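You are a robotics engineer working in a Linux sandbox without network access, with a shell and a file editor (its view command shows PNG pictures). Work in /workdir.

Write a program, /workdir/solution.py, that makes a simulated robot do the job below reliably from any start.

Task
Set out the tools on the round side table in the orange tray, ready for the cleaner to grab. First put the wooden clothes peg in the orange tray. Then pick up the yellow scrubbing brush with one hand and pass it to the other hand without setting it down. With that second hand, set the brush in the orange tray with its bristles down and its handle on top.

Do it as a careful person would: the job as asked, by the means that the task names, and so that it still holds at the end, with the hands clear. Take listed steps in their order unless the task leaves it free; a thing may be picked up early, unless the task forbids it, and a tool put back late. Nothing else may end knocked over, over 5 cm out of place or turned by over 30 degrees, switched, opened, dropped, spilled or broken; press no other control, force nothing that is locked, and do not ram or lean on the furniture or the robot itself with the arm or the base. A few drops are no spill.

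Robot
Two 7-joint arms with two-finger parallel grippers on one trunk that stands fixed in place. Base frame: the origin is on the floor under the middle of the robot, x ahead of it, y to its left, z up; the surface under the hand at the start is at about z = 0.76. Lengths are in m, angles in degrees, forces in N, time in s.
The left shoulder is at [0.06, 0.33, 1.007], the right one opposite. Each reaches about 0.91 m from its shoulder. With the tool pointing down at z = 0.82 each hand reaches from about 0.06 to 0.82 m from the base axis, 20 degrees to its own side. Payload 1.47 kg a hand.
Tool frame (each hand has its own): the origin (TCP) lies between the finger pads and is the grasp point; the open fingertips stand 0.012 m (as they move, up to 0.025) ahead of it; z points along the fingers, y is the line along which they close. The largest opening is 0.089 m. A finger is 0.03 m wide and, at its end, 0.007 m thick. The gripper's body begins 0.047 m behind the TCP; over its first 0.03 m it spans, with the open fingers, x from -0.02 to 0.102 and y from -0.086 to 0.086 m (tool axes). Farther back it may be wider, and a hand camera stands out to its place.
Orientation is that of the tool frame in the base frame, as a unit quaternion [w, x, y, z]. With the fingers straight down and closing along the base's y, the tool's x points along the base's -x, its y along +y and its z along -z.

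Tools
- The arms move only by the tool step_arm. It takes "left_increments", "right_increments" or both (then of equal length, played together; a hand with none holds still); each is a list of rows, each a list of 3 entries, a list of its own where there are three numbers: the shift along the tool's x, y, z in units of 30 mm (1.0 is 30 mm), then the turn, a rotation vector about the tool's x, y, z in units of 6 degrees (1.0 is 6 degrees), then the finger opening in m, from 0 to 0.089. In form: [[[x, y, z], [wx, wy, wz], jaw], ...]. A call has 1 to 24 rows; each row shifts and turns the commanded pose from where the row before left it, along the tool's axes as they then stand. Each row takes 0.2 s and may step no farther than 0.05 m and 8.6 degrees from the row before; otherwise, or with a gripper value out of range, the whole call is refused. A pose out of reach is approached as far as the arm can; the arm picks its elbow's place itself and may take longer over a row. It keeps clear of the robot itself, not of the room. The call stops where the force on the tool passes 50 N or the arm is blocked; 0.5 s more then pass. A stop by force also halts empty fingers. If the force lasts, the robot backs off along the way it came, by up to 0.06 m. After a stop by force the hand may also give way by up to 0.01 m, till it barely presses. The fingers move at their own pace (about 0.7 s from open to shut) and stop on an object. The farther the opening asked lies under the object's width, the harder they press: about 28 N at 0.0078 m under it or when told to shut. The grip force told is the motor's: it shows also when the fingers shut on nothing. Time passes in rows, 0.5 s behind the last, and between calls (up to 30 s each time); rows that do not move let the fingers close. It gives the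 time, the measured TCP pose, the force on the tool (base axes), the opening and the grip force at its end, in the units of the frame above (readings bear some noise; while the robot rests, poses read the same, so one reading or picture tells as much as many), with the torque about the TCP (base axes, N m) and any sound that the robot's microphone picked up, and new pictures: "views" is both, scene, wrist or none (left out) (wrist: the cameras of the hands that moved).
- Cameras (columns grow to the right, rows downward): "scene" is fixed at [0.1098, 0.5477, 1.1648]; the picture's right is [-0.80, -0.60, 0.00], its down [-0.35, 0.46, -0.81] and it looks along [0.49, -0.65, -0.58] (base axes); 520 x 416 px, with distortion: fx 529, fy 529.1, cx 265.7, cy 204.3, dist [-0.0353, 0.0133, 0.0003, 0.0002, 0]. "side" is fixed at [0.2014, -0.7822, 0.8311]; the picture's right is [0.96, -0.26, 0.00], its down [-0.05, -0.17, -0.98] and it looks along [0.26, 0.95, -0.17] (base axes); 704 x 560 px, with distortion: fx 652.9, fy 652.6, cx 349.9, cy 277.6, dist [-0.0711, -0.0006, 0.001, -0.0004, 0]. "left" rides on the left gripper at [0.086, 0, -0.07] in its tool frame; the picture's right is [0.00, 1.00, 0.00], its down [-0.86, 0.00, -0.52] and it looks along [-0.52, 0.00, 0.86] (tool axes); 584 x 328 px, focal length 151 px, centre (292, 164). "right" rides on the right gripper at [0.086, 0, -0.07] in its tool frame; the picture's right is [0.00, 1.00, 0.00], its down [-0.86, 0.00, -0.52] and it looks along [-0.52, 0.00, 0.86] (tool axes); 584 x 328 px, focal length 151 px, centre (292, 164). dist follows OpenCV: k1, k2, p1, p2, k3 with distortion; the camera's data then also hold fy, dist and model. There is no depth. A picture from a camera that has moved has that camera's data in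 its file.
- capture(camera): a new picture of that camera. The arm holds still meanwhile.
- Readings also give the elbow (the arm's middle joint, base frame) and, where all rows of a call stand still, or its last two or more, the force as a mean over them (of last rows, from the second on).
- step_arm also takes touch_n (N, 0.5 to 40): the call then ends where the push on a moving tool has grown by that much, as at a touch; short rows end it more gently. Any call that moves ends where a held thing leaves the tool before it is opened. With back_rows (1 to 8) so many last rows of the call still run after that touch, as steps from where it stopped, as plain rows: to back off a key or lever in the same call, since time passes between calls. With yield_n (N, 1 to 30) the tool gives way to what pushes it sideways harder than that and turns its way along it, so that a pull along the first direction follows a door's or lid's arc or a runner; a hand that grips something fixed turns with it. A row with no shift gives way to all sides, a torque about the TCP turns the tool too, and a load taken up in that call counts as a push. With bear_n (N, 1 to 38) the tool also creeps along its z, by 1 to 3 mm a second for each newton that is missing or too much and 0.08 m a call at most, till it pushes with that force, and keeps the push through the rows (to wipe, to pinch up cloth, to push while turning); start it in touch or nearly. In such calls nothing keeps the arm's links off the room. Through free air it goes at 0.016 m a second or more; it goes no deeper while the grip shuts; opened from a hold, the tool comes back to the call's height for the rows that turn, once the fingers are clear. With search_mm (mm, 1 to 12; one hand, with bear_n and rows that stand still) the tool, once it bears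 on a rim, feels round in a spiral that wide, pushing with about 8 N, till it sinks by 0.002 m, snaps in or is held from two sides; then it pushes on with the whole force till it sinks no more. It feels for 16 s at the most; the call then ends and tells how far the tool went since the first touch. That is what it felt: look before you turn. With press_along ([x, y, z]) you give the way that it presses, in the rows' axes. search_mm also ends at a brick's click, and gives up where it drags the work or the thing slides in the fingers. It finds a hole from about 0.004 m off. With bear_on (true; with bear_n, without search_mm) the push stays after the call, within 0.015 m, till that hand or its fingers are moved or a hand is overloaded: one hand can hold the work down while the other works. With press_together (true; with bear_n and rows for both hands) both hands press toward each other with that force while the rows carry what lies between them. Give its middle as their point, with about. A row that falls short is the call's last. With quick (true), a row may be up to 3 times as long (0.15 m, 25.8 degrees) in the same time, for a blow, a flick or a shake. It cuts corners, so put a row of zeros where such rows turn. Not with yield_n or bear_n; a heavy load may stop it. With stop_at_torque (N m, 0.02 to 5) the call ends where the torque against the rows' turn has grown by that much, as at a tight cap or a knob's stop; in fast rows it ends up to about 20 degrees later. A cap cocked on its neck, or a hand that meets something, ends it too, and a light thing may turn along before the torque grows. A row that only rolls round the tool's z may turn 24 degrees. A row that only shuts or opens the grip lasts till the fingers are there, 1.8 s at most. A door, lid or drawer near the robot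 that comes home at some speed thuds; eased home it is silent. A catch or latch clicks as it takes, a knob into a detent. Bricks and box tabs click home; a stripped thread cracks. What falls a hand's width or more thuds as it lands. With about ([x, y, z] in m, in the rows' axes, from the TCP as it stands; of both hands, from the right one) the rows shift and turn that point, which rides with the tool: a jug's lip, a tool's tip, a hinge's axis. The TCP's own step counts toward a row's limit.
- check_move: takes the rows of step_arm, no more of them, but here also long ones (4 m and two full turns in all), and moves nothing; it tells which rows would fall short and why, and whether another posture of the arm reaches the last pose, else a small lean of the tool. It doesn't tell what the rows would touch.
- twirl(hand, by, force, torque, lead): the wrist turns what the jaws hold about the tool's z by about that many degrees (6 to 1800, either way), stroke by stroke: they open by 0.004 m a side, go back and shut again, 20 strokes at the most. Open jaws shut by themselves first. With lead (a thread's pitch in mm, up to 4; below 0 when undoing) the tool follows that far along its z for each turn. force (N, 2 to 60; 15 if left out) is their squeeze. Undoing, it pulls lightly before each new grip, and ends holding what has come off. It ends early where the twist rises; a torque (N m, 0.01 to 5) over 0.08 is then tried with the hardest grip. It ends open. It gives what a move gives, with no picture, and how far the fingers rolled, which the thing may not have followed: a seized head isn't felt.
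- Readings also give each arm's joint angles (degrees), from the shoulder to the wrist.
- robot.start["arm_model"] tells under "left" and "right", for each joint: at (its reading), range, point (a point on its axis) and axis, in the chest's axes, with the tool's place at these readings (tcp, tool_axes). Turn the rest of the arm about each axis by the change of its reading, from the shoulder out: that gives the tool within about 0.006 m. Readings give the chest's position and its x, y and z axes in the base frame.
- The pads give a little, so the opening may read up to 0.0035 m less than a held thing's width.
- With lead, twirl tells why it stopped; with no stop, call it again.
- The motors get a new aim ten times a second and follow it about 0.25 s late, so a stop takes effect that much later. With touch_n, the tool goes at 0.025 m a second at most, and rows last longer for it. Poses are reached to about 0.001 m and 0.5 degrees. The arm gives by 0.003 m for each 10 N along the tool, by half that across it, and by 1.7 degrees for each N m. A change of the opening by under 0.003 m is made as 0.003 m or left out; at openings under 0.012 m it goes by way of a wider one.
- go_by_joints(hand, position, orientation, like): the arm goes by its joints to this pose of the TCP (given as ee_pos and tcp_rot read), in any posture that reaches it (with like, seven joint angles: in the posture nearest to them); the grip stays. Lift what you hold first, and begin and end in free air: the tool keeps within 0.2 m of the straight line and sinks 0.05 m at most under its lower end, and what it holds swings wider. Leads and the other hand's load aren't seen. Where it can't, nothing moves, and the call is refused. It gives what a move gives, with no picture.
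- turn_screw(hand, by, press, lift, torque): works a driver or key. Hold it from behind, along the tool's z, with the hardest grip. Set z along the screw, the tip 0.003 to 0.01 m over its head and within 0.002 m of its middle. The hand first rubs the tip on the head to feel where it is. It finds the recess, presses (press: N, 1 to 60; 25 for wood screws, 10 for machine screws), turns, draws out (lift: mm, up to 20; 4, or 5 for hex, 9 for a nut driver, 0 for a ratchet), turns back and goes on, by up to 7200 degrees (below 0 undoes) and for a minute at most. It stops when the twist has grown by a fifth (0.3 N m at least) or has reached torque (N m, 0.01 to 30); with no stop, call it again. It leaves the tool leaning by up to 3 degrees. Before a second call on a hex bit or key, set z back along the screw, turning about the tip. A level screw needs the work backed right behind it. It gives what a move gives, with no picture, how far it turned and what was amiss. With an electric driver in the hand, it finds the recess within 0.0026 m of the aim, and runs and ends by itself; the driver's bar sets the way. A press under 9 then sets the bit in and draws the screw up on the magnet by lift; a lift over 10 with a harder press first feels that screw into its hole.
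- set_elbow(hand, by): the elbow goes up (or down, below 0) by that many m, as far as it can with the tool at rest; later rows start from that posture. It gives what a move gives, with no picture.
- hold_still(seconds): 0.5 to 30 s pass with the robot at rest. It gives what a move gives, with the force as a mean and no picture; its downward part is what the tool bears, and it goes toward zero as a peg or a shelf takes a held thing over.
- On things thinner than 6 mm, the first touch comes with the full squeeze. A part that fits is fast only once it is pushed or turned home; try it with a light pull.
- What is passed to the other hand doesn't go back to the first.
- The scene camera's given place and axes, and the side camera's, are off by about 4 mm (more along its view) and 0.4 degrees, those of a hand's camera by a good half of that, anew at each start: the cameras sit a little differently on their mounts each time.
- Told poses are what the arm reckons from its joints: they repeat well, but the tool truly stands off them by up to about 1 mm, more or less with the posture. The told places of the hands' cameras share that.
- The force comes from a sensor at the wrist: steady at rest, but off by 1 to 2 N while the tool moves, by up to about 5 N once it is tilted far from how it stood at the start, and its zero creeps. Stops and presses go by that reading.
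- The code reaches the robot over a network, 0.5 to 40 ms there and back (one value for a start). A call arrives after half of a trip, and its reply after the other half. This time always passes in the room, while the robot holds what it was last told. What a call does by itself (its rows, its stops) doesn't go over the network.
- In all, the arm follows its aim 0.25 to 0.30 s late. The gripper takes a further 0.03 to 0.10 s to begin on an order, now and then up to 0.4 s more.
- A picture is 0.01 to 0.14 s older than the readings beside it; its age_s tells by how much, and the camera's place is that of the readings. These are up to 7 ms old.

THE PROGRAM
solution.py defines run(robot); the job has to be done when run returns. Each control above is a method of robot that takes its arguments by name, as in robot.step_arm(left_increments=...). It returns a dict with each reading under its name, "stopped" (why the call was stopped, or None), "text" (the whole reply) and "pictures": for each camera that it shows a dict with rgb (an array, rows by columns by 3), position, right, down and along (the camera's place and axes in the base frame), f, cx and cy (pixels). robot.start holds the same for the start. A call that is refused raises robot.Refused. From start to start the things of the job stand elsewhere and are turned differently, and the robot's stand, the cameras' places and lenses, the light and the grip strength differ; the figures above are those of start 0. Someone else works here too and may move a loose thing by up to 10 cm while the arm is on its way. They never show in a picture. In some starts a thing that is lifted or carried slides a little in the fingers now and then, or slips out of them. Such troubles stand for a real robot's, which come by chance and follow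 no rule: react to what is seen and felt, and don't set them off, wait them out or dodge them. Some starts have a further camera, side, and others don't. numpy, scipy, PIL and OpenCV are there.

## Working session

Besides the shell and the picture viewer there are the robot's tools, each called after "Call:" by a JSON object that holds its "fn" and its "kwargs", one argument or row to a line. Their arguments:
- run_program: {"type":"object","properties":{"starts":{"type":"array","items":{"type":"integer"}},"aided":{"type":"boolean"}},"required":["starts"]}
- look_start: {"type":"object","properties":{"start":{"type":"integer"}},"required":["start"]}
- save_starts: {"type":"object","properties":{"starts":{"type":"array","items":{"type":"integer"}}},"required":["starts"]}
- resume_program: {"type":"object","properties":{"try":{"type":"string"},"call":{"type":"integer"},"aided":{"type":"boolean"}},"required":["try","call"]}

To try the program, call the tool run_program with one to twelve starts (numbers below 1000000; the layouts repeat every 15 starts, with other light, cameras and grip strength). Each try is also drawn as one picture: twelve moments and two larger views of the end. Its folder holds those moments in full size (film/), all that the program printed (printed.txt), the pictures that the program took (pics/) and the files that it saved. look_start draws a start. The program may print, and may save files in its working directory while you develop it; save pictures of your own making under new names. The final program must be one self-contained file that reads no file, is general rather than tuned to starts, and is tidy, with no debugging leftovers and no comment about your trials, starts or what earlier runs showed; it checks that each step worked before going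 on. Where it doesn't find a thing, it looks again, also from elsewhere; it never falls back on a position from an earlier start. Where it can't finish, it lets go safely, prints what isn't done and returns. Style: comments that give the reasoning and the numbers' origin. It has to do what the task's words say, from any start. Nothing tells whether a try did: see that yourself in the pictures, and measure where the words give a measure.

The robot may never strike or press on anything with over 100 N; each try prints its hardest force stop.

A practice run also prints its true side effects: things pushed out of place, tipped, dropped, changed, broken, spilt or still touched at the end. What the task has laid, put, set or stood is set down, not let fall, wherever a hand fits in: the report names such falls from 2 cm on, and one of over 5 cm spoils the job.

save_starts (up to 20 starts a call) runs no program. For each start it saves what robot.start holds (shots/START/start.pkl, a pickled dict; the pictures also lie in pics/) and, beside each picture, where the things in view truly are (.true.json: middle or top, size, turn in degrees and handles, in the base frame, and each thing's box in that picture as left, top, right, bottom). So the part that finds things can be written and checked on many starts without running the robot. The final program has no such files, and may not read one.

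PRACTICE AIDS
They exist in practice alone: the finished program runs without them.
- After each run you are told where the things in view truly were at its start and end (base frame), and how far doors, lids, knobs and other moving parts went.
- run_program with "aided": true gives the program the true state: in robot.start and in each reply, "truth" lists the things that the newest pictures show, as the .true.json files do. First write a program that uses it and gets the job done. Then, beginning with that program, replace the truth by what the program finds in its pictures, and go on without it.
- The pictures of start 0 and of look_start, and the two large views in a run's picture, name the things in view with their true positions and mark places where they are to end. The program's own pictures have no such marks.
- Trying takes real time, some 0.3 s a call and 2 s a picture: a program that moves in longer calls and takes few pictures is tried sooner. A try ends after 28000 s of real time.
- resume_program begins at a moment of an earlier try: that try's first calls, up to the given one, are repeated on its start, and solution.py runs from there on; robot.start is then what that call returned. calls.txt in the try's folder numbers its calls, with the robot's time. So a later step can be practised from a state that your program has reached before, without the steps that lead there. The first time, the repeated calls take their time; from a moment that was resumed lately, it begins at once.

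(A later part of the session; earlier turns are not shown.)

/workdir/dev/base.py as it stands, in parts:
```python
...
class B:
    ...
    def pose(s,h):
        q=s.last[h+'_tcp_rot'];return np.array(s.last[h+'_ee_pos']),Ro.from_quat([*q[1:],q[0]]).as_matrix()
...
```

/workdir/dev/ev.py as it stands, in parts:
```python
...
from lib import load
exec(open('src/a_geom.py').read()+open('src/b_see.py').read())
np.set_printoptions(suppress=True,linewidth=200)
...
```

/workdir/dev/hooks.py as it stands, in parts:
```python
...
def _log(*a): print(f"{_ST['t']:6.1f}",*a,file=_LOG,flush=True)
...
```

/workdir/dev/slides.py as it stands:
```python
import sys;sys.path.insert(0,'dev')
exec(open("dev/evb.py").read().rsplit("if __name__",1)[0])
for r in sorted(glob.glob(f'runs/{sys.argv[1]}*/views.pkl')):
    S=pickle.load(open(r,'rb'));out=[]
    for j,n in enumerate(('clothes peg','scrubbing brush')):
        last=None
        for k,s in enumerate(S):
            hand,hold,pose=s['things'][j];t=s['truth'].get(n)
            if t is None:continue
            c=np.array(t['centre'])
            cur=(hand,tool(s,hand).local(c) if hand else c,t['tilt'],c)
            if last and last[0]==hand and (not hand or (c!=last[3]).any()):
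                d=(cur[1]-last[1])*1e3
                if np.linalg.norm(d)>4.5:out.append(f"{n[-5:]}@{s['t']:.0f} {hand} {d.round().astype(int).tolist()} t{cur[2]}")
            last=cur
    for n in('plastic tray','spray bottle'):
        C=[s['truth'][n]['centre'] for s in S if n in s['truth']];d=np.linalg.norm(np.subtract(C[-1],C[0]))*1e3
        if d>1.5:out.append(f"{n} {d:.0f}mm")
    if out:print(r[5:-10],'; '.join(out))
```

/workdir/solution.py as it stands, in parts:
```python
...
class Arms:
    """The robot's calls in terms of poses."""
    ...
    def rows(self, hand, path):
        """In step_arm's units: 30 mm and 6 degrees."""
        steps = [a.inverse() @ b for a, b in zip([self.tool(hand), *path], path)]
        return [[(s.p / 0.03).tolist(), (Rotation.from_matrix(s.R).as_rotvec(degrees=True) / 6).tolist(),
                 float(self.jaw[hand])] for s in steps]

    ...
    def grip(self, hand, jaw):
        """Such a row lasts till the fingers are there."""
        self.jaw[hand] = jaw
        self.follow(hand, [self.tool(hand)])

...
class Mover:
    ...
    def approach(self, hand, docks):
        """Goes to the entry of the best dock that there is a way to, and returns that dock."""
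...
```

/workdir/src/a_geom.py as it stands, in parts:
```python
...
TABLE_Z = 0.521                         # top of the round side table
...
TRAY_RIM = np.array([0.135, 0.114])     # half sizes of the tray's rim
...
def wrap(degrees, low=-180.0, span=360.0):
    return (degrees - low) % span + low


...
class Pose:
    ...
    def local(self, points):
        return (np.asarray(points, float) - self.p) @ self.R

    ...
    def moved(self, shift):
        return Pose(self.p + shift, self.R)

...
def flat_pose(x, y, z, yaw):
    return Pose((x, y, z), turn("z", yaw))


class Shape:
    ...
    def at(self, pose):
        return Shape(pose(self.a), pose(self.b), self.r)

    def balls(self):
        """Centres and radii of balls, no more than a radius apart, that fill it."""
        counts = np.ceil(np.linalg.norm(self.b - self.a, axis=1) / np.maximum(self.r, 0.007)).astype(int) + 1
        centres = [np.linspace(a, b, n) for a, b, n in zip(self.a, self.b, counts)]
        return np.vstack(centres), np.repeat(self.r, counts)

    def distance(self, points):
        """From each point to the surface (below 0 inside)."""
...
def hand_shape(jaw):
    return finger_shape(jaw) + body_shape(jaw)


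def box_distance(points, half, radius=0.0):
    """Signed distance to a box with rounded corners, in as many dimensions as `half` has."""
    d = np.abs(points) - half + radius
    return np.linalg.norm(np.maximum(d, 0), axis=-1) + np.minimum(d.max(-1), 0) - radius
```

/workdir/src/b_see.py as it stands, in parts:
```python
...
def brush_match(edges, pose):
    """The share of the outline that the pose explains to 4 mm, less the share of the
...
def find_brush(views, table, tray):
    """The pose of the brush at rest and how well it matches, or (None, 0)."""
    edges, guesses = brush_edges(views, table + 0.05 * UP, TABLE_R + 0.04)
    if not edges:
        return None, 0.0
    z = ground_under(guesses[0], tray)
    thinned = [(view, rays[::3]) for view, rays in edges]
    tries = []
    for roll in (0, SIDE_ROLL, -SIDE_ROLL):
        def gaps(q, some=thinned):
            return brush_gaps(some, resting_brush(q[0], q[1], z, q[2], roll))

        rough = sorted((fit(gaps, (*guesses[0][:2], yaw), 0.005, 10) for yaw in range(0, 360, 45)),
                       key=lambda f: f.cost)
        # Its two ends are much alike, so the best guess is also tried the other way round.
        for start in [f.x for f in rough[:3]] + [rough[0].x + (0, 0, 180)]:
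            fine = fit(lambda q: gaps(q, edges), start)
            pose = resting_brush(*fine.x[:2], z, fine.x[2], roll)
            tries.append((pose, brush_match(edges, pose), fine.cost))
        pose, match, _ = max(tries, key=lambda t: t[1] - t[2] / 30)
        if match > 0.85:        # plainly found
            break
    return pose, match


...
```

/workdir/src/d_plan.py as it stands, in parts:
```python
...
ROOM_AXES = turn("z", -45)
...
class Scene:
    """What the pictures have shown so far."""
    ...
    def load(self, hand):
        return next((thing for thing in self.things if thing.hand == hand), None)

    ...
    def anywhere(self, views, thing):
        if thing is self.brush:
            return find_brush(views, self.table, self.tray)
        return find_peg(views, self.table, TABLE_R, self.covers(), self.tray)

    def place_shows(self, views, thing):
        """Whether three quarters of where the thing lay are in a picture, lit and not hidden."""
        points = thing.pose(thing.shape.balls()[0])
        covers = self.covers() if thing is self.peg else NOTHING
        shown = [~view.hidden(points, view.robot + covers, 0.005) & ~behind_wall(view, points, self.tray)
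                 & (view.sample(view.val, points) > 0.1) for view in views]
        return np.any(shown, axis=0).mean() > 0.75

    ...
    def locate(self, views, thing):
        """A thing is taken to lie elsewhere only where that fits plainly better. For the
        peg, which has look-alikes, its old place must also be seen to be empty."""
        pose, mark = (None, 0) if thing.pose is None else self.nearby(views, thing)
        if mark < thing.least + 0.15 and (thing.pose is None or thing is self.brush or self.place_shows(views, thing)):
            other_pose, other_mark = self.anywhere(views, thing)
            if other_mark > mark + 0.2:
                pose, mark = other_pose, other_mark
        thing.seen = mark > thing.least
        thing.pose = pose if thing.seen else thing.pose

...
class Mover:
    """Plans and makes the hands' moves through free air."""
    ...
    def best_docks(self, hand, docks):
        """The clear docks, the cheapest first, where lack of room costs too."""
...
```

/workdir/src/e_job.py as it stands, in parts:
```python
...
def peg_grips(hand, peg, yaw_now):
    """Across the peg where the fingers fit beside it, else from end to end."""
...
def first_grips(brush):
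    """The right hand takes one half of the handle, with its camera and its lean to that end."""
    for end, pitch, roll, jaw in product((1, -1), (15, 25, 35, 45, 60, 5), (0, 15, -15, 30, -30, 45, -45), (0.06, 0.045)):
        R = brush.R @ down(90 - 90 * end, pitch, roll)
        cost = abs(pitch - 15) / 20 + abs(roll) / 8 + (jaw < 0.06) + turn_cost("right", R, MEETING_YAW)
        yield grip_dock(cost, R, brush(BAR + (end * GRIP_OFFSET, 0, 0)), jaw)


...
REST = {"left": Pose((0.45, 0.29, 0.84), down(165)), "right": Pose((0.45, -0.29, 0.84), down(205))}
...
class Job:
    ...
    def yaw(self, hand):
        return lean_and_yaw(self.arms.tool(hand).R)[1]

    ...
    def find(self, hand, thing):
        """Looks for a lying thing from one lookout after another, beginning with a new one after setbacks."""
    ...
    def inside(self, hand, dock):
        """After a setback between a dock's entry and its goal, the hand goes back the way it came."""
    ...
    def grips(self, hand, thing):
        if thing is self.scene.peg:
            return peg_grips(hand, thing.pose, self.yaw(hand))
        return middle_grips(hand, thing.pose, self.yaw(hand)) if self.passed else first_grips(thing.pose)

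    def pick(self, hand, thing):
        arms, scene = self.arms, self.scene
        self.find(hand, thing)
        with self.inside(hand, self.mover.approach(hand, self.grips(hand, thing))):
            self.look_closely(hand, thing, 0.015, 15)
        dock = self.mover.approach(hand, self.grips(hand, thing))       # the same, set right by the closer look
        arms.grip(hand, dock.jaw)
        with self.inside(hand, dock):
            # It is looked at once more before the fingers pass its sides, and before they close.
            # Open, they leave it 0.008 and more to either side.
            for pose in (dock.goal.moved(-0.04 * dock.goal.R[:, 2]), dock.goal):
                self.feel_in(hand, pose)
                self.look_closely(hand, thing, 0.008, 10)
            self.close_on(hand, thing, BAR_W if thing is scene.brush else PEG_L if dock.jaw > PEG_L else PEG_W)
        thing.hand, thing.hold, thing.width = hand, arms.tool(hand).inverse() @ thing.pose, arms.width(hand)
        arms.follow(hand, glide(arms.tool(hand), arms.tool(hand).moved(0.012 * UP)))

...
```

Call:
{"fn": "run_program", "kwargs": {
  "starts": [112,113,114,115,116,117,118,119,120,121,122,111],
  "aided": true
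}}

```text
start 112: the program ran to its end; ended at 128 s after 113 calls; force stops 0; side effects: none; picture: runs/014_start112/film.png
truly, at the start (base frame, m): clothes peg middle [0.435, -0.026, 0.526], turned -128.0 degrees; orange tray top [0.635, 0.129, 0.524], turned -57.0 degrees; scrubbing brush middle [0.557, -0.115, 0.563], turned 126.0 degrees; spray head middle [0.74, 0.085, 0.621], turned 62.0 degrees; clear spray bottle trigger middle [0.731, 0.069, 0.675], turned to -0.0 degrees (shut 0.0, open 20.0); plastic tray middle [0.635, 0.129, 0.543], turned -57.0 degrees; spray bottle middle [0.744, 0.092, 0.596], turned 62.0 degrees; round side table middle [0.648, -0.003, 0.261], turned -45.0 degrees
truly, at the end (base frame, m): clothes peg middle [0.649, 0.192, 0.529], turned -87.0 degrees; orange tray top [0.635, 0.129, 0.524], turned -57.0 degrees; scrubbing brush middle [0.614, 0.114, 0.566], turned -57.0 degrees; spray head middle [0.74, 0.085, 0.621], turned 62.0 degrees; plastic tray middle [0.635, 0.129, 0.543], turned -57.0 degrees; clear spray bottle trigger middle [0.731, 0.069, 0.675], turned to -0.0 degrees (shut 0.0, open 20.0); spray bottle middle [0.744, 0.092, 0.596], turned 62.0 degrees
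truly, parts that move: clear spray bottle trigger turns from 0 (shut) to 20 (open) degrees: -0 at the start, -0 to -0 on the way, -0 at the end; floor bin lid turns from 0 (shut) to 98 (open) degrees: -0 at the start, -0 to -0 on the way, -0 at the end
Setback: the peg has moved.
Done.

start 113: the program ran to its end; ended at 105 s after 95 calls; force stops 0; side effects: none; picture: runs/014_start113/film.png
truly, at the start (base frame, m): clothes peg middle [0.529, 0.0, 0.526], turned -51.0 degrees; orange tray top [0.643, 0.12, 0.524], turned -57.0 degrees; scrubbing brush middle [0.482, -0.05, 0.563], turned -55.0 degrees; spray head middle [0.748, 0.077, 0.621], turned 62.0 degrees; clear spray bottle trigger middle [0.74, 0.061, 0.675], turned to -0.0 degrees (shut 0.0, open 20.0); plastic tray middle [0.643, 0.12, 0.543], turned -57.0 degrees; spray bottle middle [0.752, 0.084, 0.596], turned 62.0 degrees; round side table middle [0.656, -0.011, 0.261], turned -45.0 degrees
truly, at the end (base frame, m): clothes peg middle [0.657, 0.185, 0.529], turned -39.0 degrees; orange tray top [0.643, 0.12, 0.524], turned -57.0 degrees; scrubbing brush middle [0.625, 0.104, 0.566], turned 124.0 degrees; plastic tray middle [0.643, 0.12, 0.543], turned -57.0 degrees; spray head middle [0.748, 0.077, 0.621], turned 62.0 degrees; clear spray bottle trigger middle [0.74, 0.061, 0.675], turned to -0.0 degrees (shut 0.0, open 20.0); spray bottle middle [0.752, 0.084, 0.596], turned 62.0 degrees
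truly, parts that move: clear spray bottle trigger turns from 0 (shut) to 20 (open) degrees: -0 at the start, -0 to -0 on the way, -0 at the end; floor bin lid turns from 0 (shut) to 98 (open) degrees: -0 at the start, -0 to -0 on the way, -0 at the end
Done.

start 114: the program ran to its end; ended at 114 s after 104 calls; force stops 0; side effects: none; picture: runs/014_start114/film.png
truly, at the start (base frame, m): clothes peg middle [0.421, -0.013, 0.526], turned 139.0 degrees; orange tray top [0.59, 0.103, 0.524], turned -57.0 degrees; scrubbing brush middle [0.51, -0.13, 0.563], turned -27.0 degrees; spray head middle [0.695, 0.06, 0.621], turned 62.0 degrees; clear spray bottle trigger middle [0.686, 0.044, 0.675], turned to -0.0 degrees (shut 0.0, open 20.0); spray bottle middle [0.699, 0.067, 0.596], turned 62.0 degrees; plastic tray middle [0.59, 0.103, 0.543], turned -57.0 degrees; round side table middle [0.602, -0.028, 0.261], turned -45.0 degrees
truly, at the end (base frame, m): clothes peg middle [0.614, 0.155, 0.529], turned 138.0 degrees; orange tray top [0.59, 0.103, 0.524], turned -57.0 degrees; scrubbing brush middle [0.565, 0.086, 0.566], turned 123.0 degrees; spray head middle [0.695, 0.06, 0.621], turned 62.0 degrees; clear spray bottle trigger middle [0.686, 0.044, 0.675], turned to -0.0 degrees (shut 0.0, open 20.0); plastic tray middle [0.59, 0.103, 0.543], turned -57.0 degrees; spray bottle middle [0.699, 0.067, 0.596], turned 62.0 degrees
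truly, parts that move: clear spray bottle trigger turns from 0 (shut) to 20 (open) degrees: -0 at the start, -0 to -0 on the way, -0 at the end; floor bin lid turns from 0 (shut) to 98 (open) degrees: -0 at the start, -0 to -0 on the way, -0 at the end
Setback: the brush has moved.
Done.

start 115: the program ran to its end; ended at 102 s after 96 calls; force stops 0; side effects: none; picture: runs/014_start115/film.png
truly, at the start (base frame, m): clothes peg middle [0.394, -0.046, 0.526], turned -169.0 degrees; orange tray top [0.594, 0.099, 0.524], turned -57.0 degrees; scrubbing brush middle [0.488, -0.123, 0.563], turned 173.0 degrees; spray head middle [0.699, 0.055, 0.621], turned 62.0 degrees; clear spray bottle trigger middle [0.69, 0.04, 0.675], turned to -0.0 degrees (shut 0.0, open 20.0); spray bottle middle [0.703, 0.063, 0.596], turned 62.0 degrees; plastic tray middle [0.594, 0.099, 0.543], turned -57.0 degrees; round side table middle [0.607, -0.032, 0.261], turned -45.0 degrees
truly, at the end (base frame, m): clothes peg middle [0.606, 0.162, 0.529], turned 152.0 degrees; orange tray top [0.594, 0.099, 0.524], turned -57.0 degrees; scrubbing brush middle [0.573, 0.086, 0.566], turned -57.0 degrees; spray head middle [0.699, 0.055, 0.621], turned 62.0 degrees; clear spray bottle trigger middle [0.69, 0.04, 0.675], turned to -0.0 degrees (shut 0.0, open 20.0); plastic tray middle [0.594, 0.099, 0.543], turned -57.0 degrees; spray bottle middle [0.703, 0.063, 0.596], turned 62.0 degrees
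truly, parts that move: clear spray bottle trigger turns from 0 (shut) to 20 (open) degrees: -0 at the start, -0 to -0 on the way, -0 at the end; floor bin lid turns from 0 (shut) to 98 (open) degrees: -0 at the start, -0 to -0 on the way, -0 at the end
Done.

start 116: the program ran to its end; ended at 108 s after 96 calls; force stops 0; side effects: none; picture: runs/014_start116/film.png
truly, at the start (base frame, m): clothes peg middle [0.516, -0.059, 0.526], turned -155.0 degrees; orange tray top [0.664, 0.1, 0.524], turned -57.0 degrees; scrubbing brush middle [0.527, -0.152, 0.563], turned -144.0 degrees; clear spray bottle trigger middle [0.76, 0.04, 0.675], turned to -0.0 degrees (shut 0.0, open 20.0); plastic tray middle [0.664, 0.1, 0.543], turned -57.0 degrees; spray head middle [0.769, 0.056, 0.621], turned 62.0 degrees; spray bottle middle [0.773, 0.064, 0.596], turned 62.0 degrees; round side table middle [0.677, -0.032, 0.261], turned -45.0 degrees
truly, at the end (base frame, m): clothes peg middle [0.683, 0.169, 0.529], turned 154.0 degrees; orange tray top [0.664, 0.1, 0.524], turned -57.0 degrees; scrubbing brush middle [0.64, 0.089, 0.566], turned -56.0 degrees; plastic tray middle [0.664, 0.1, 0.543], turned -57.0 degrees; spray head middle [0.769, 0.056, 0.621], turned 62.0 degrees; clear spray bottle trigger middle [0.76, 0.04, 0.675], turned to -0.0 degrees (shut 0.0, open 20.0)
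truly, parts that move: clear spray bottle trigger turns from 0 (shut) to 20 (open) degrees: -0 at the start, -0 to -0 on the way, -0 at the end; floor bin lid turns from 0 (shut) to 98 (open) degrees: -0 at the start, -0 to -0 on the way, -0 at the end
Done.

start 117: the program ran to its end; ended at 124 s after 101 calls; force stops 0; side effects: none; picture: runs/014_start117/film.png
truly, at the start (base frame, m): clothes peg middle [0.382, 0.018, 0.526], turned 103.0 degrees; orange tray top [0.588, 0.175, 0.524], turned -57.0 degrees; scrubbing brush middle [0.479, -0.107, 0.563], turned 65.0 degrees; spray head middle [0.693, 0.131, 0.621], turned 62.0 degrees; clear spray bottle trigger middle [0.685, 0.116, 0.675], turned to -0.0 degrees (shut 0.0, open 20.0); plastic tray middle [0.588, 0.175, 0.543], turned -57.0 degrees; spray bottle middle [0.697, 0.139, 0.596], turned 62.0 degrees; round side table middle [0.601, 0.044, 0.261], turned -45.0 degrees
truly, at the end (base frame, m): clothes peg middle [0.596, 0.233, 0.529], turned 93.0 degrees; orange tray top [0.588, 0.175, 0.524], turned -57.0 degrees; scrubbing brush middle [0.564, 0.163, 0.566], turned -56.0 degrees; spray head middle [0.693, 0.131, 0.621], turned 62.0 degrees; clear spray bottle trigger middle [0.685, 0.116, 0.675], turned to -0.0 degrees (shut 0.0, open 20.0); plastic tray middle [0.588, 0.175, 0.543], turned -57.0 degrees; spray bottle middle [0.697, 0.139, 0.596], turned 62.0 degrees
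truly, parts that move: clear spray bottle trigger turns from 0 (shut) to 20 (open) degrees: -0 at the start, -0 to -0 on the way, -0 at the end; floor bin lid turns from 0 (shut) to 98 (open) degrees: -0 at the start, -0 to -0 on the way, -0 at the end
Done.

start 118: the program ran to its end; ended at 116 s after 104 calls; force stops 0; side effects: none; picture: runs/014_start118/film.png
truly, at the start (base frame, m): clothes peg middle [0.515, -0.01, 0.526], turned 144.0 degrees; orange tray top [0.631, 0.133, 0.524], turned -57.0 degrees; scrubbing brush middle [0.515, -0.118, 0.563], turned -45.0 degrees; spray head middle [0.736, 0.089, 0.621], turned 62.0 degrees; clear spray bottle trigger middle [0.727, 0.074, 0.675], turned to -0.0 degrees (shut 0.0, open 20.0); plastic tray middle [0.631, 0.133, 0.543], turned -57.0 degrees; spray bottle middle [0.74, 0.097, 0.596], turned 62.0 degrees; round side table middle [0.643, 0.002, 0.261], turned -45.0 degrees
truly, at the end (base frame, m): clothes peg middle [0.64, 0.189, 0.529], turned 143.0 degrees; orange tray top [0.631, 0.133, 0.524], turned -57.0 degrees; scrubbing brush middle [0.605, 0.119, 0.566], turned 122.0 degrees; spray head middle [0.736, 0.089, 0.621], turned 62.0 degrees; plastic tray middle [0.631, 0.133, 0.543], turned -57.0 degrees; clear spray bottle trigger middle [0.727, 0.074, 0.675], turned to -0.0 degrees (shut 0.0, open 20.0); spray bottle middle [0.74, 0.097, 0.596], turned 62.0 degrees
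truly, parts that move: clear spray bottle trigger turns from 0 (shut) to 20 (open) degrees: -0 at the start, -0 to -0 on the way, -0 at the end; floor bin lid turns from 0 (shut) to 98 (open) degrees: -0 at the start, -0 to -0 on the way, -0 at the end
Setback: the brush has moved.
Done.

start 119: the program ran to its end; ended at 114 s after 98 calls; force stops 0; side effects: none; picture: runs/014_start119/film.png
truly, at the start (base frame, m): clothes peg middle [0.47, -0.068, 0.526], turned -159.0 degrees; orange tray top [0.629, 0.135, 0.524], turned -57.0 degrees; scrubbing brush middle [0.551, -0.137, 0.563], turned -113.0 degrees; spray head middle [0.734, 0.091, 0.621], turned 62.0 degrees; clear spray bottle trigger middle [0.726, 0.075, 0.675], turned to -0.0 degrees (shut 0.0, open 20.0); plastic tray middle [0.629, 0.135, 0.543], turned -57.0 degrees; spray bottle middle [0.738, 0.098, 0.596], turned 62.0 degrees; round side table middle [0.642, 0.003, 0.261], turned -45.0 degrees
truly, at the end (base frame, m): clothes peg middle [0.641, 0.196, 0.529], turned 139.0 degrees; orange tray top [0.629, 0.135, 0.524], turned -57.0 degrees; scrubbing brush middle [0.61, 0.123, 0.566], turned 123.0 degrees; spray head middle [0.734, 0.091, 0.621], turned 62.0 degrees; plastic tray middle [0.629, 0.135, 0.543], turned -57.0 degrees; clear spray bottle trigger middle [0.726, 0.075, 0.675], turned to -0.0 degrees (shut 0.0, open 20.0); spray bottle middle [0.738, 0.098, 0.596], turned 62.0 degrees
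truly, parts that move: clear spray bottle trigger turns from 0 (shut) to 20 (open) degrees: -0 at the start, -0 to -0 on the way, -0 at the end; floor bin lid turns from 0 (shut) to 98 (open) degrees: -0 at the start, -0 to -0 on the way, -0 at the end
Done.

start 120: the program ran to its end; ended at 109 s after 97 calls; force stops 0; side effects: none; picture: runs/014_start120/film.png
truly, at the start (base frame, m): clothes peg middle [0.372, -0.044, 0.526], turned -107.0 degrees; orange tray top [0.59, 0.103, 0.524], turned -57.0 degrees; scrubbing brush middle [0.519, -0.139, 0.563], turned 158.0 degrees; spray head middle [0.695, 0.06, 0.621], turned 62.0 degrees; clear spray bottle trigger middle [0.686, 0.044, 0.675], turned to -0.0 degrees (shut 0.0, open 20.0); spray bottle middle [0.699, 0.067, 0.596], turned 62.0 degrees; plastic tray middle [0.59, 0.103, 0.543], turned -57.0 degrees; round side table middle [0.602, -0.028, 0.261], turned -45.0 degrees
truly, at the end (base frame, m): clothes peg middle [0.6, 0.17, 0.529], turned -87.0 degrees; orange tray top [0.59, 0.103, 0.524], turned -57.0 degrees; scrubbing brush middle [0.57, 0.088, 0.566], turned -56.0 degrees; spray head middle [0.695, 0.06, 0.621], turned 62.0 degrees; clear spray bottle trigger middle [0.686, 0.044, 0.675], turned to -0.0 degrees (shut 0.0, open 20.0); plastic tray middle [0.59, 0.103, 0.543], turned -57.0 degrees; spray bottle middle [0.699, 0.067, 0.596], turned 62.0 degrees
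truly, parts that move: clear spray bottle trigger turns from 0 (shut) to 20 (open) degrees: -0 at the start, -0 to -0 on the way, -0 at the end; floor bin lid turns from 0 (shut) to 98 (open) degrees: -0 at the start, -0 to -0 on the way, -0 at the end
Done.

start 121: the program ran to its end; ended at 129 s after 116 calls; force stops 0; side effects: none; picture: runs/014_start121/film.png
truly, at the start (base frame, m): clothes peg middle [0.424, 0.013, 0.526], turned 140.0 degrees; orange tray top [0.658, 0.176, 0.524], turned -57.0 degrees; scrubbing brush middle [0.546, -0.105, 0.563], turned -87.0 degrees; spray head middle [0.763, 0.133, 0.621], turned 62.0 degrees; clear spray bottle trigger middle [0.755, 0.117, 0.675], turned to -0.0 degrees (shut 0.0, open 20.0); plastic tray middle [0.658, 0.176, 0.543], turned -57.0 degrees; spray bottle middle [0.767, 0.14, 0.596], turned 62.0 degrees
truly, at the end (base frame, m): clothes peg middle [0.67, 0.237, 0.529], turned 93.0 degrees; orange tray top [0.658, 0.176, 0.524], turned -57.0 degrees; scrubbing brush middle [0.634, 0.168, 0.566], turned 123.0 degrees; plastic tray middle [0.658, 0.176, 0.543], turned -57.0 degrees; spray head middle [0.763, 0.133, 0.621], turned 62.0 degrees; clear spray bottle trigger middle [0.755, 0.117, 0.675], turned to -0.0 degrees (shut 0.0, open 20.0); spray bottle middle [0.767, 0.14, 0.596], turned 62.0 degrees
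truly, parts that move: clear spray bottle trigger turns from 0 (shut) to 20 (open) degrees: -0 at the start, -0 to -0 on the way, -0 at the end; floor bin lid turns from 0 (shut) to 98 (open) degrees: -0 at the start, -0 to -0 on the way, -0 at the end
Setback: the left hand missed the peg.
Done.

start 122: the program ran to its end; ended at 122 s after 116 calls; force stops 0; side effects: none; picture: runs/014_start122/film.png
truly, at the start (base frame, m): clothes peg middle [0.559, -0.085, 0.526], turned -39.0 degrees; orange tray top [0.626, 0.137, 0.524], turned -57.0 degrees; scrubbing brush middle [0.51, -0.114, 0.563], turned -45.0 degrees; spray head middle [0.731, 0.094, 0.621], turned 62.0 degrees; clear spray bottle trigger middle [0.723, 0.078, 0.675], turned to -0.0 degrees (shut 0.0, open 20.0); spray bottle middle [0.735, 0.101, 0.596], turned 62.0 degrees; plastic tray middle [0.626, 0.137, 0.543], turned -57.0 degrees; round side table middle [0.639, 0.006, 0.261], turned -45.0 degrees
truly, at the end (base frame, m): clothes peg middle [0.639, 0.201, 0.529], turned -72.0 degrees; orange tray top [0.626, 0.137, 0.524], turned -57.0 degrees; scrubbing brush middle [0.601, 0.128, 0.566], turned 122.0 degrees; spray head middle [0.731, 0.094, 0.621], turned 62.0 degrees; plastic tray middle [0.626, 0.137, 0.543], turned -57.0 degrees; clear spray bottle trigger middle [0.723, 0.078, 0.675], turned to -0.0 degrees (shut 0.0, open 20.0); spray bottle middle [0.735, 0.101, 0.596], turned 62.0 degrees
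truly, parts that move: clear spray bottle trigger turns from 0 (shut) to 20 (open) degrees: -0 at the start, -0 to -0 on the way, -0 at the end; floor bin lid turns from 0 (shut) to 98 (open) degrees: -0 at the start, -0 to -0 on the way, -0 at the end
Setback: the right hand stopped on its way.
Setback: the brush slipped out.
Done.

start 111: the program ran to its end; ended at 119 s after 101 calls; force stops 0; side effects: none; picture: runs/014_start111/film.png
truly, at the start (base frame, m): clothes peg middle [0.499, -0.087, 0.526], turned -53.0 degrees; orange tray top [0.565, 0.128, 0.524], turned -57.0 degrees; scrubbing brush middle [0.359, -0.029, 0.563], turned 136.0 degrees; clear spray bottle trigger middle [0.661, 0.069, 0.675], turned to -0.0 degrees (shut 0.0, open 20.0); spray head middle [0.67, 0.084, 0.621], turned 62.0 degrees; spray bottle middle [0.674, 0.092, 0.596], turned 62.0 degrees; plastic tray middle [0.565, 0.128, 0.543], turned -57.0 degrees; round side table middle [0.578, -0.003, 0.261], turned -45.0 degrees
truly, at the end (base frame, m): clothes peg middle [0.578, 0.185, 0.529], turned -57.0 degrees; orange tray top [0.565, 0.128, 0.524], turned -57.0 degrees; scrubbing brush middle [0.538, 0.118, 0.566], turned -57.0 degrees; spray head middle [0.67, 0.084, 0.621], turned 62.0 degrees; clear spray bottle trigger middle [0.661, 0.069, 0.675], turned to -0.0 degrees (shut 0.0, open 20.0); plastic tray middle [0.565, 0.128, 0.543], turned -57.0 degrees; spray bottle middle [0.674, 0.092, 0.596], turned 62.0 degrees
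truly, parts that move: clear spray bottle trigger turns from 0 (shut) to 20 (open) degrees: -0 at the start, -0 to -0 on the way, -0 at the end; floor bin lid turns from 0 (shut) to 98 (open) degrees: -0 at the start, -0 to -0 on the way, -0 at the end
Done.
```

```bash
cd /workdir && export OMP_NUM_THREADS=1; python3 dev/summ.py 014 | cut -c1-400; python3 dev/slides.py 014; grep -B9 -A1 SETBACK runs/014_start121/log.txt | grep -v -E "find_tray|view" | cut -c1-170;  grep -B4 -A9 SETBACK runs/014_start122/log.txt | grep -v -E "find_tray|view" | cut -c1-260
```

```text
014_start111 119.1 tray err[3, -9, -22] y-0 t0/0 brush:17mm,y-2,t112/0,s0.73@37.3 held_brush:8mm,y-0,t3/5,s0.82@99.2 peg:8mm,y-6,t0/0,s0.77@99.2
014_start112 128.2 [21.4 the peg has moved]
014_start113 104.8 
014_start114 114.0 low _brush 0.21@45.6 [46.4 the brush has moved] low _brush -0.24@48.1 peg:9mm,y1,t0/0,s0.54@61.0 peg:10mm,y1,t0/0,s0.54@61.0
014_start115 101.8 _brush:8mm,y-6,t0/0,s0.98@15.7 peg:4mm,y14,t0/0,s0.52@54.1 peg:4mm,y14,t0/0,s0.52@54.1
014_start116 108.0 peg:11mm,y0,t0/0,s0.47@86.3
014_start117 123.9 held_brush:8mm,y0,t1/2,s0.89@103.3 brush:10mm,y176,t0/0,s0.61@120.3
014_start118 115.7 [13.4 the brush has moved]
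014_start119 113.9 chk@75.1
014_start120 108.5 peg:10mm,y-2,t0/0,s0.72@4.5 peg:10mm,y-1,t0/0,s0.76@12.5
014_start121 128.5 [21.6 the left hand missed the peg]
014_start122 121.8 room3@pickp room4@pickp STOP@58.1 [58.1 the right hand stopped on its way]
014_start111 brush@75 right [2, -1, 5] t1
014_start112 s peg@20 None [13, -68, 0] t0
014_start113 brush@85 left [-8, -1, 4] t1
014_start114 brush@46 None [43, -27, 0] t0; brush@48 None [37, -23, 0] t0; brush@67 right [5, 2, 7] t3; brush@94 left [-4, 0, 4] t2
014_start118 brush@13 None [-30, 45, 0] t0
014_start121 s peg@16 None [62, 22, 0] t0; brush@109 left [-7, 0, 5] t2
014_start122 brush@103 left [-6, 1, 4] t2
  15.5     refit_brush l err[0, 0, 0] y-0 t0/0 m1.00
  15.5     find_peg l err[-79, -4, 0] y-67 t0/0 s0.06
  17.8   #17 l 8 [422, 17, 548] y140 l0 w 39.6 F [0, 0, 0] [7, 65, 28, 108, -70, 28, -132] e 1.09 
  17.8     refit_brush l None m0.00
  17.8     find_peg l err[-87, -16, 0] y-15 t0/0 s0.04
  19.0   #19 l 1 [422, 17, 548] y140 l0 w 0.0 F [0, 0, 0] [7, 65, 28, 108, -70, 28, -132] e 1.09 
  20.1   #20 l 1 [422, 17, 548] y140 l0 w 39.9 F [0, 0, 0] [7, 65, 28, 108, -70, 28, -132] e 1.09 
  21.6   #21 l 4 [421, 18, 638] y141 l0 w 39.9 F [0, 0, 0] [0, 52, 37, 118, -62, 32, -137] e 1.16 
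  21.6 SETBACK the left hand missed the peg
  21.6 pick left peg
  56.0     find_held_brush lr err[-2, 2, 2] y-1 t1/0 m0.91 was err[2, 0, 0] y-1 t0/0
  56.0     find_peg lr err[0, -6, 0] y0 t0/0 s0.62
  58.1   #57 r 19 [486, -91, 650] y151 l12 w 0.0 F [0, 0, 0] [-23, 64, 56, 118, -91, 56, -60] e 1.11 stopped in row 5 (right hand): the held thing left the tool; the commanded pose is now the measured one
  58.1 SETBACK the right hand stopped on its way
  58.1 pick right brush
  59.8   #59 r 5 [492, 8, 721] y180 l0 w 0.0 F [0, 0, 0] [-17, 68, 68, 104, -72, 64, -101] e 1.1 
  59.8   dock r c0.0 [492, 8, 721] y180 l0 jaw 0.0 room 131 cpu0.1
  61.1   #60 r 1 [491, 8, 721] y180 l0 w 88.8 F [0, 0, 0] [-17, 68, 68, 104, -72, 64, -101] e 1.1 
  61.1     find_brush lr err[-3, -2, 0] y-1 t0/0 m0.97
  61.1     find_peg lr err[0, 0, 0] y-4 t0/0 s0.64
  63.7   #64 r 7 [441, -65, 683] y139 l15 w 88.8 F [0, 0, 1] [-19, 57, 59, 123, -87, 59, -42] e 1.14 
```

```bash
cd /workdir && export OMP_NUM_THREADS=1 && python3 - <<'E'
def sub(s,a,b,n=1):
    assert a in s,a
    return s.replace(a,b,n)
s=open('src/d_plan.py').read()
s=sub(s,'''        if mark < thing.least + 0.15 and (thing.pose is None or thing is self.brush or self.place_shows(views, thing)):
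            other_pose, other_mark = self.anywhere(views, thing)
            if other_mark > mark + 0.2:
''','''        if mark < thing.least + 0.3 and (thing.pose is None or thing is self.brush or self.place_shows(views, thing)):
            other_pose, other_mark = self.anywhere(views, thing)
            if other_mark > mark + (0.1 if thing is self.brush else 0.25):
''')
open('src/d_plan.py','w').write(s)
s=open('src/b_see.py').read()
s=sub(s,"tries.append((pose, brush_match(edges, pose), fine.cost))","tries.append((pose, brush_match(edges, pose) - 0.1 * (roll != 0), fine.cost))")
s=sub(s,'''    """The pose of the brush at rest and how well it matches, or (None, 0)."""''','''    """The pose of the brush at rest and how well it matches, or (None, 0). In doubt it stands upright."""''')
open('src/b_see.py','w').write(s)
E
cat > dev/mc.py <<'E'
import sys;sys.path.insert(0,'dev')
exec(open('dev/vw.py').read().split("if __name__")[0])
from lib import load
class FA:
    def __init__(s):s.t=dict(REST)
    def tool(s,h):return s.t[h]
    def width(s,h):return .089
    def shape(s,h):return hand_shape(.089).at(s.t[h])
def scene_of(i):
    _,T=load(i);a=FA();sc=Scene(a)
    f=lambda n,z:flat_pose(*T[n]['centre'][:2],z,T[n]['yaw'])
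    sc.tray=f('plastic tray',TABLE_Z);sc.table=sc.tray.p+[.0125,-.1315,0];sc.bottle=sc.tray((.09,.072,.003))
    sc.peg.pose=f('clothes peg',TABLE_Z+.005);sc.brush.pose=f('scrubbing brush',TABLE_Z)
    return sc,Mover(a,sc)
def gap(sc,th):
    c,r=th.shape.at(th.pose).balls();o=sc.brush if th is sc.peg else sc.peg
    return min((box_distance(sc.tray.local(c)[:,:2],TRAY_RIM,.02)-r).min(),(o.shape.at(o.pose).distance(c)-r).min()),np.linalg.norm((c-sc.table)[:,:2],axis=1).max()
if __name__=='__main__':
    rng=np.random.default_rng(1);S=[scene_of(i) for i in range(15)];n=0;bad=[];C=[]
    while n<int(sys.argv[1]):
        i=rng.integers(15);sc,m=S[i];th=sc.things[rng.integers(2)];old=th.pose;a=rng.uniform(0,6.28)
        th.pose=old.moved(rng.uniform(.05,.1)*np.array([np.cos(a),np.sin(a),0]));g,r=gap(sc,th)
        if g>.003 and r<.265:
            n+=1;row=[]
            for t,h in((sc.peg,'left'),(sc.brush,'right')):
                keep=sc.peg.pose
                if t is sc.brush:sc.peg.pose=None
                d=next(m.best_docks(h,peg_grips(h,t.pose,180) if t is sc.peg else first_grips(t.pose)),None);sc.peg.pose=keep
                row.append(99 if d is None else d.cost)
                if d is None:
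                    u=((t.pose.p-sc.table)@ROOM_AXES)[:2]*1e3
                    tg=(box_distance(sc.tray.local(t.shape.at(t.pose).balls()[0])[:,:2],TRAY_RIM,.02)).min()
                    bp=sc.brush.pose;sc.brush.pose=None if t is sc.peg else bp
                    alone=t is sc.peg and next(m.best_docks(h,peg_grips(h,t.pose,180)),None) is not None;sc.brush.pose=bp
                    bad.append(f"{i} moved {th.name} no {t.name} u{u.round().astype(int).tolist()} y{wrap(t.pose.yaw()+45,-90,180):.0f} gap{g*1e3:.0f} tray{tg*1e3:.0f} alone {alone}")
            C.append(row)
        th.pose=old
    print(n,len(bad),np.percentile(C,[50,75,90],axis=0).round(1).tolist());print('\n'.join(bad[:40]))
E
time python3 dev/mc.py 200
```

```text
200 16 [[0.5, 0.6], [1.7, 0.8], [2.8, 1.4]]
13 moved peg no peg u[-148, -43] y9 gap3 tray9 alone False
9 moved peg no peg u[-84, -57] y4 gap6 tray12 alone False
2 moved peg no peg u[-63, -138] y6 gap7 tray86 alone True
13 moved peg no peg u[-43, -68] y9 gap6 tray12 alone True
13 moved peg no peg u[-30, -136] y9 gap6 tray80 alone True
4 moved brush no peg u[-130, -108] y-89 gap6 tray51 alone True
8 moved peg no peg u[-171, -37] y-7 gap10 tray16 alone True
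8 moved peg no peg u[-151, -41] y-7 gap10 tray16 alone True
14 moved peg no peg u[-26, -90] y66 gap5 tray11 alone True
2 moved brush no peg u[8, -120] y6 gap7 tray70 alone True
13 moved peg no peg u[-34, -138] y9 gap4 tray82 alone True
9 moved peg no peg u[-66, -64] y4 gap9 tray15 alone False
5 moved brush no peg u[-66, -93] y1 gap5 tray45 alone True
2 moved peg no peg u[71, -109] y6 gap29 tray74 alone True
10 moved peg no peg u[-67, -123] y56 gap7 tray54 alone True
8 moved peg no peg u[-152, -38] y-7 gap8 tray14 alone True
real	0m19.260s
user	0m19.013s
sys	0m0.095s
```

```bash
cd /workdir && export OMP_NUM_THREADS=1 && python3 - <<'E'
def sub(s,a,b,n=1):
    assert a in s,a
    return s.replace(a,b,n)
s=open('src/e_job.py').read()
s=sub(s,'''        self.find(hand, thing)
        with self.inside(hand, self.mover.approach(''','''        self.find(hand, thing)
        if thing is scene.peg and self.brush_blocks_peg():
            # Then the brush is picked up early, and waits in the right hand.
            hand, thing = "right", scene.brush
            self.find(hand, thing)
        with self.inside(hand, self.mover.approach(''')
s=sub(s,'''    def pick(self''','''    def brush_blocks_peg(self):
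        peg, brush = self.scene.things
        beside = not brush.hand and brush.pose is not None and np.linalg.norm(brush.pose.p - peg.pose.p) < 0.2
        return beside and next(self.mover.best_docks("left", self.grips("left", peg)), None) is None

    def pick(self''')
open('src/e_job.py','w').write(s)
E
cat >> dev/hooks.py <<'E'
# ---- dev faults (aided practice only)
import os as _os
_FAULT=None
exec(open('/workdir/dev/fault.py').read()) if False else None
E
sed -i '/# ---- dev faults/,$d' dev/hooks.py
cat > dev/build.sh <<'E'
cd /workdir; if [ "$1" = final ]; then cat src/*.py > solution.py; else cat src/*.py dev/hooks.py $1 > solution.py; fi; python3 -m py_compile solution.py; rm -rf __pycache__
E
cat > dev/f_drop.py <<'E'

# practice fault: open the fingers once, part of the way along a carry of the brush
_fo=Arms.follow;_D={'done':False}
_rng=np.random.default_rng()
_bp=Job.brush_blocks_peg
_init=Job.__init__
def _i(s,r):_init(s,r);_D['job']=s;_D['who']='left' if _rng.random()<.75 else 'right'
Job.__init__=_i
def _follow(s,hand,path,**g):
    j=_D['job'];th=j.scene.brush
    if not _D['done'] and th.hand==hand==_D['who'] and len(path)>5 and not g:
        _D['done']=True;k=int(_rng.integers(2,len(path)));rows=s.rows(hand,path[:min(k+2,24)])
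        for r in rows[k-1:]:r[2]=.034
        s.reading=s.robot.step_arm(**{hand+'_increments':rows});s.reading=s.robot.hold_still(seconds=1);s.grip(hand,0.0)
        _log('DROP',k,len(path));return False
    return _fo(s,hand,path,**g)
Arms.follow=_follow
SETBACKS=4
E
sh dev/build.sh dev/f_drop.py
```

```text
(no output)
```

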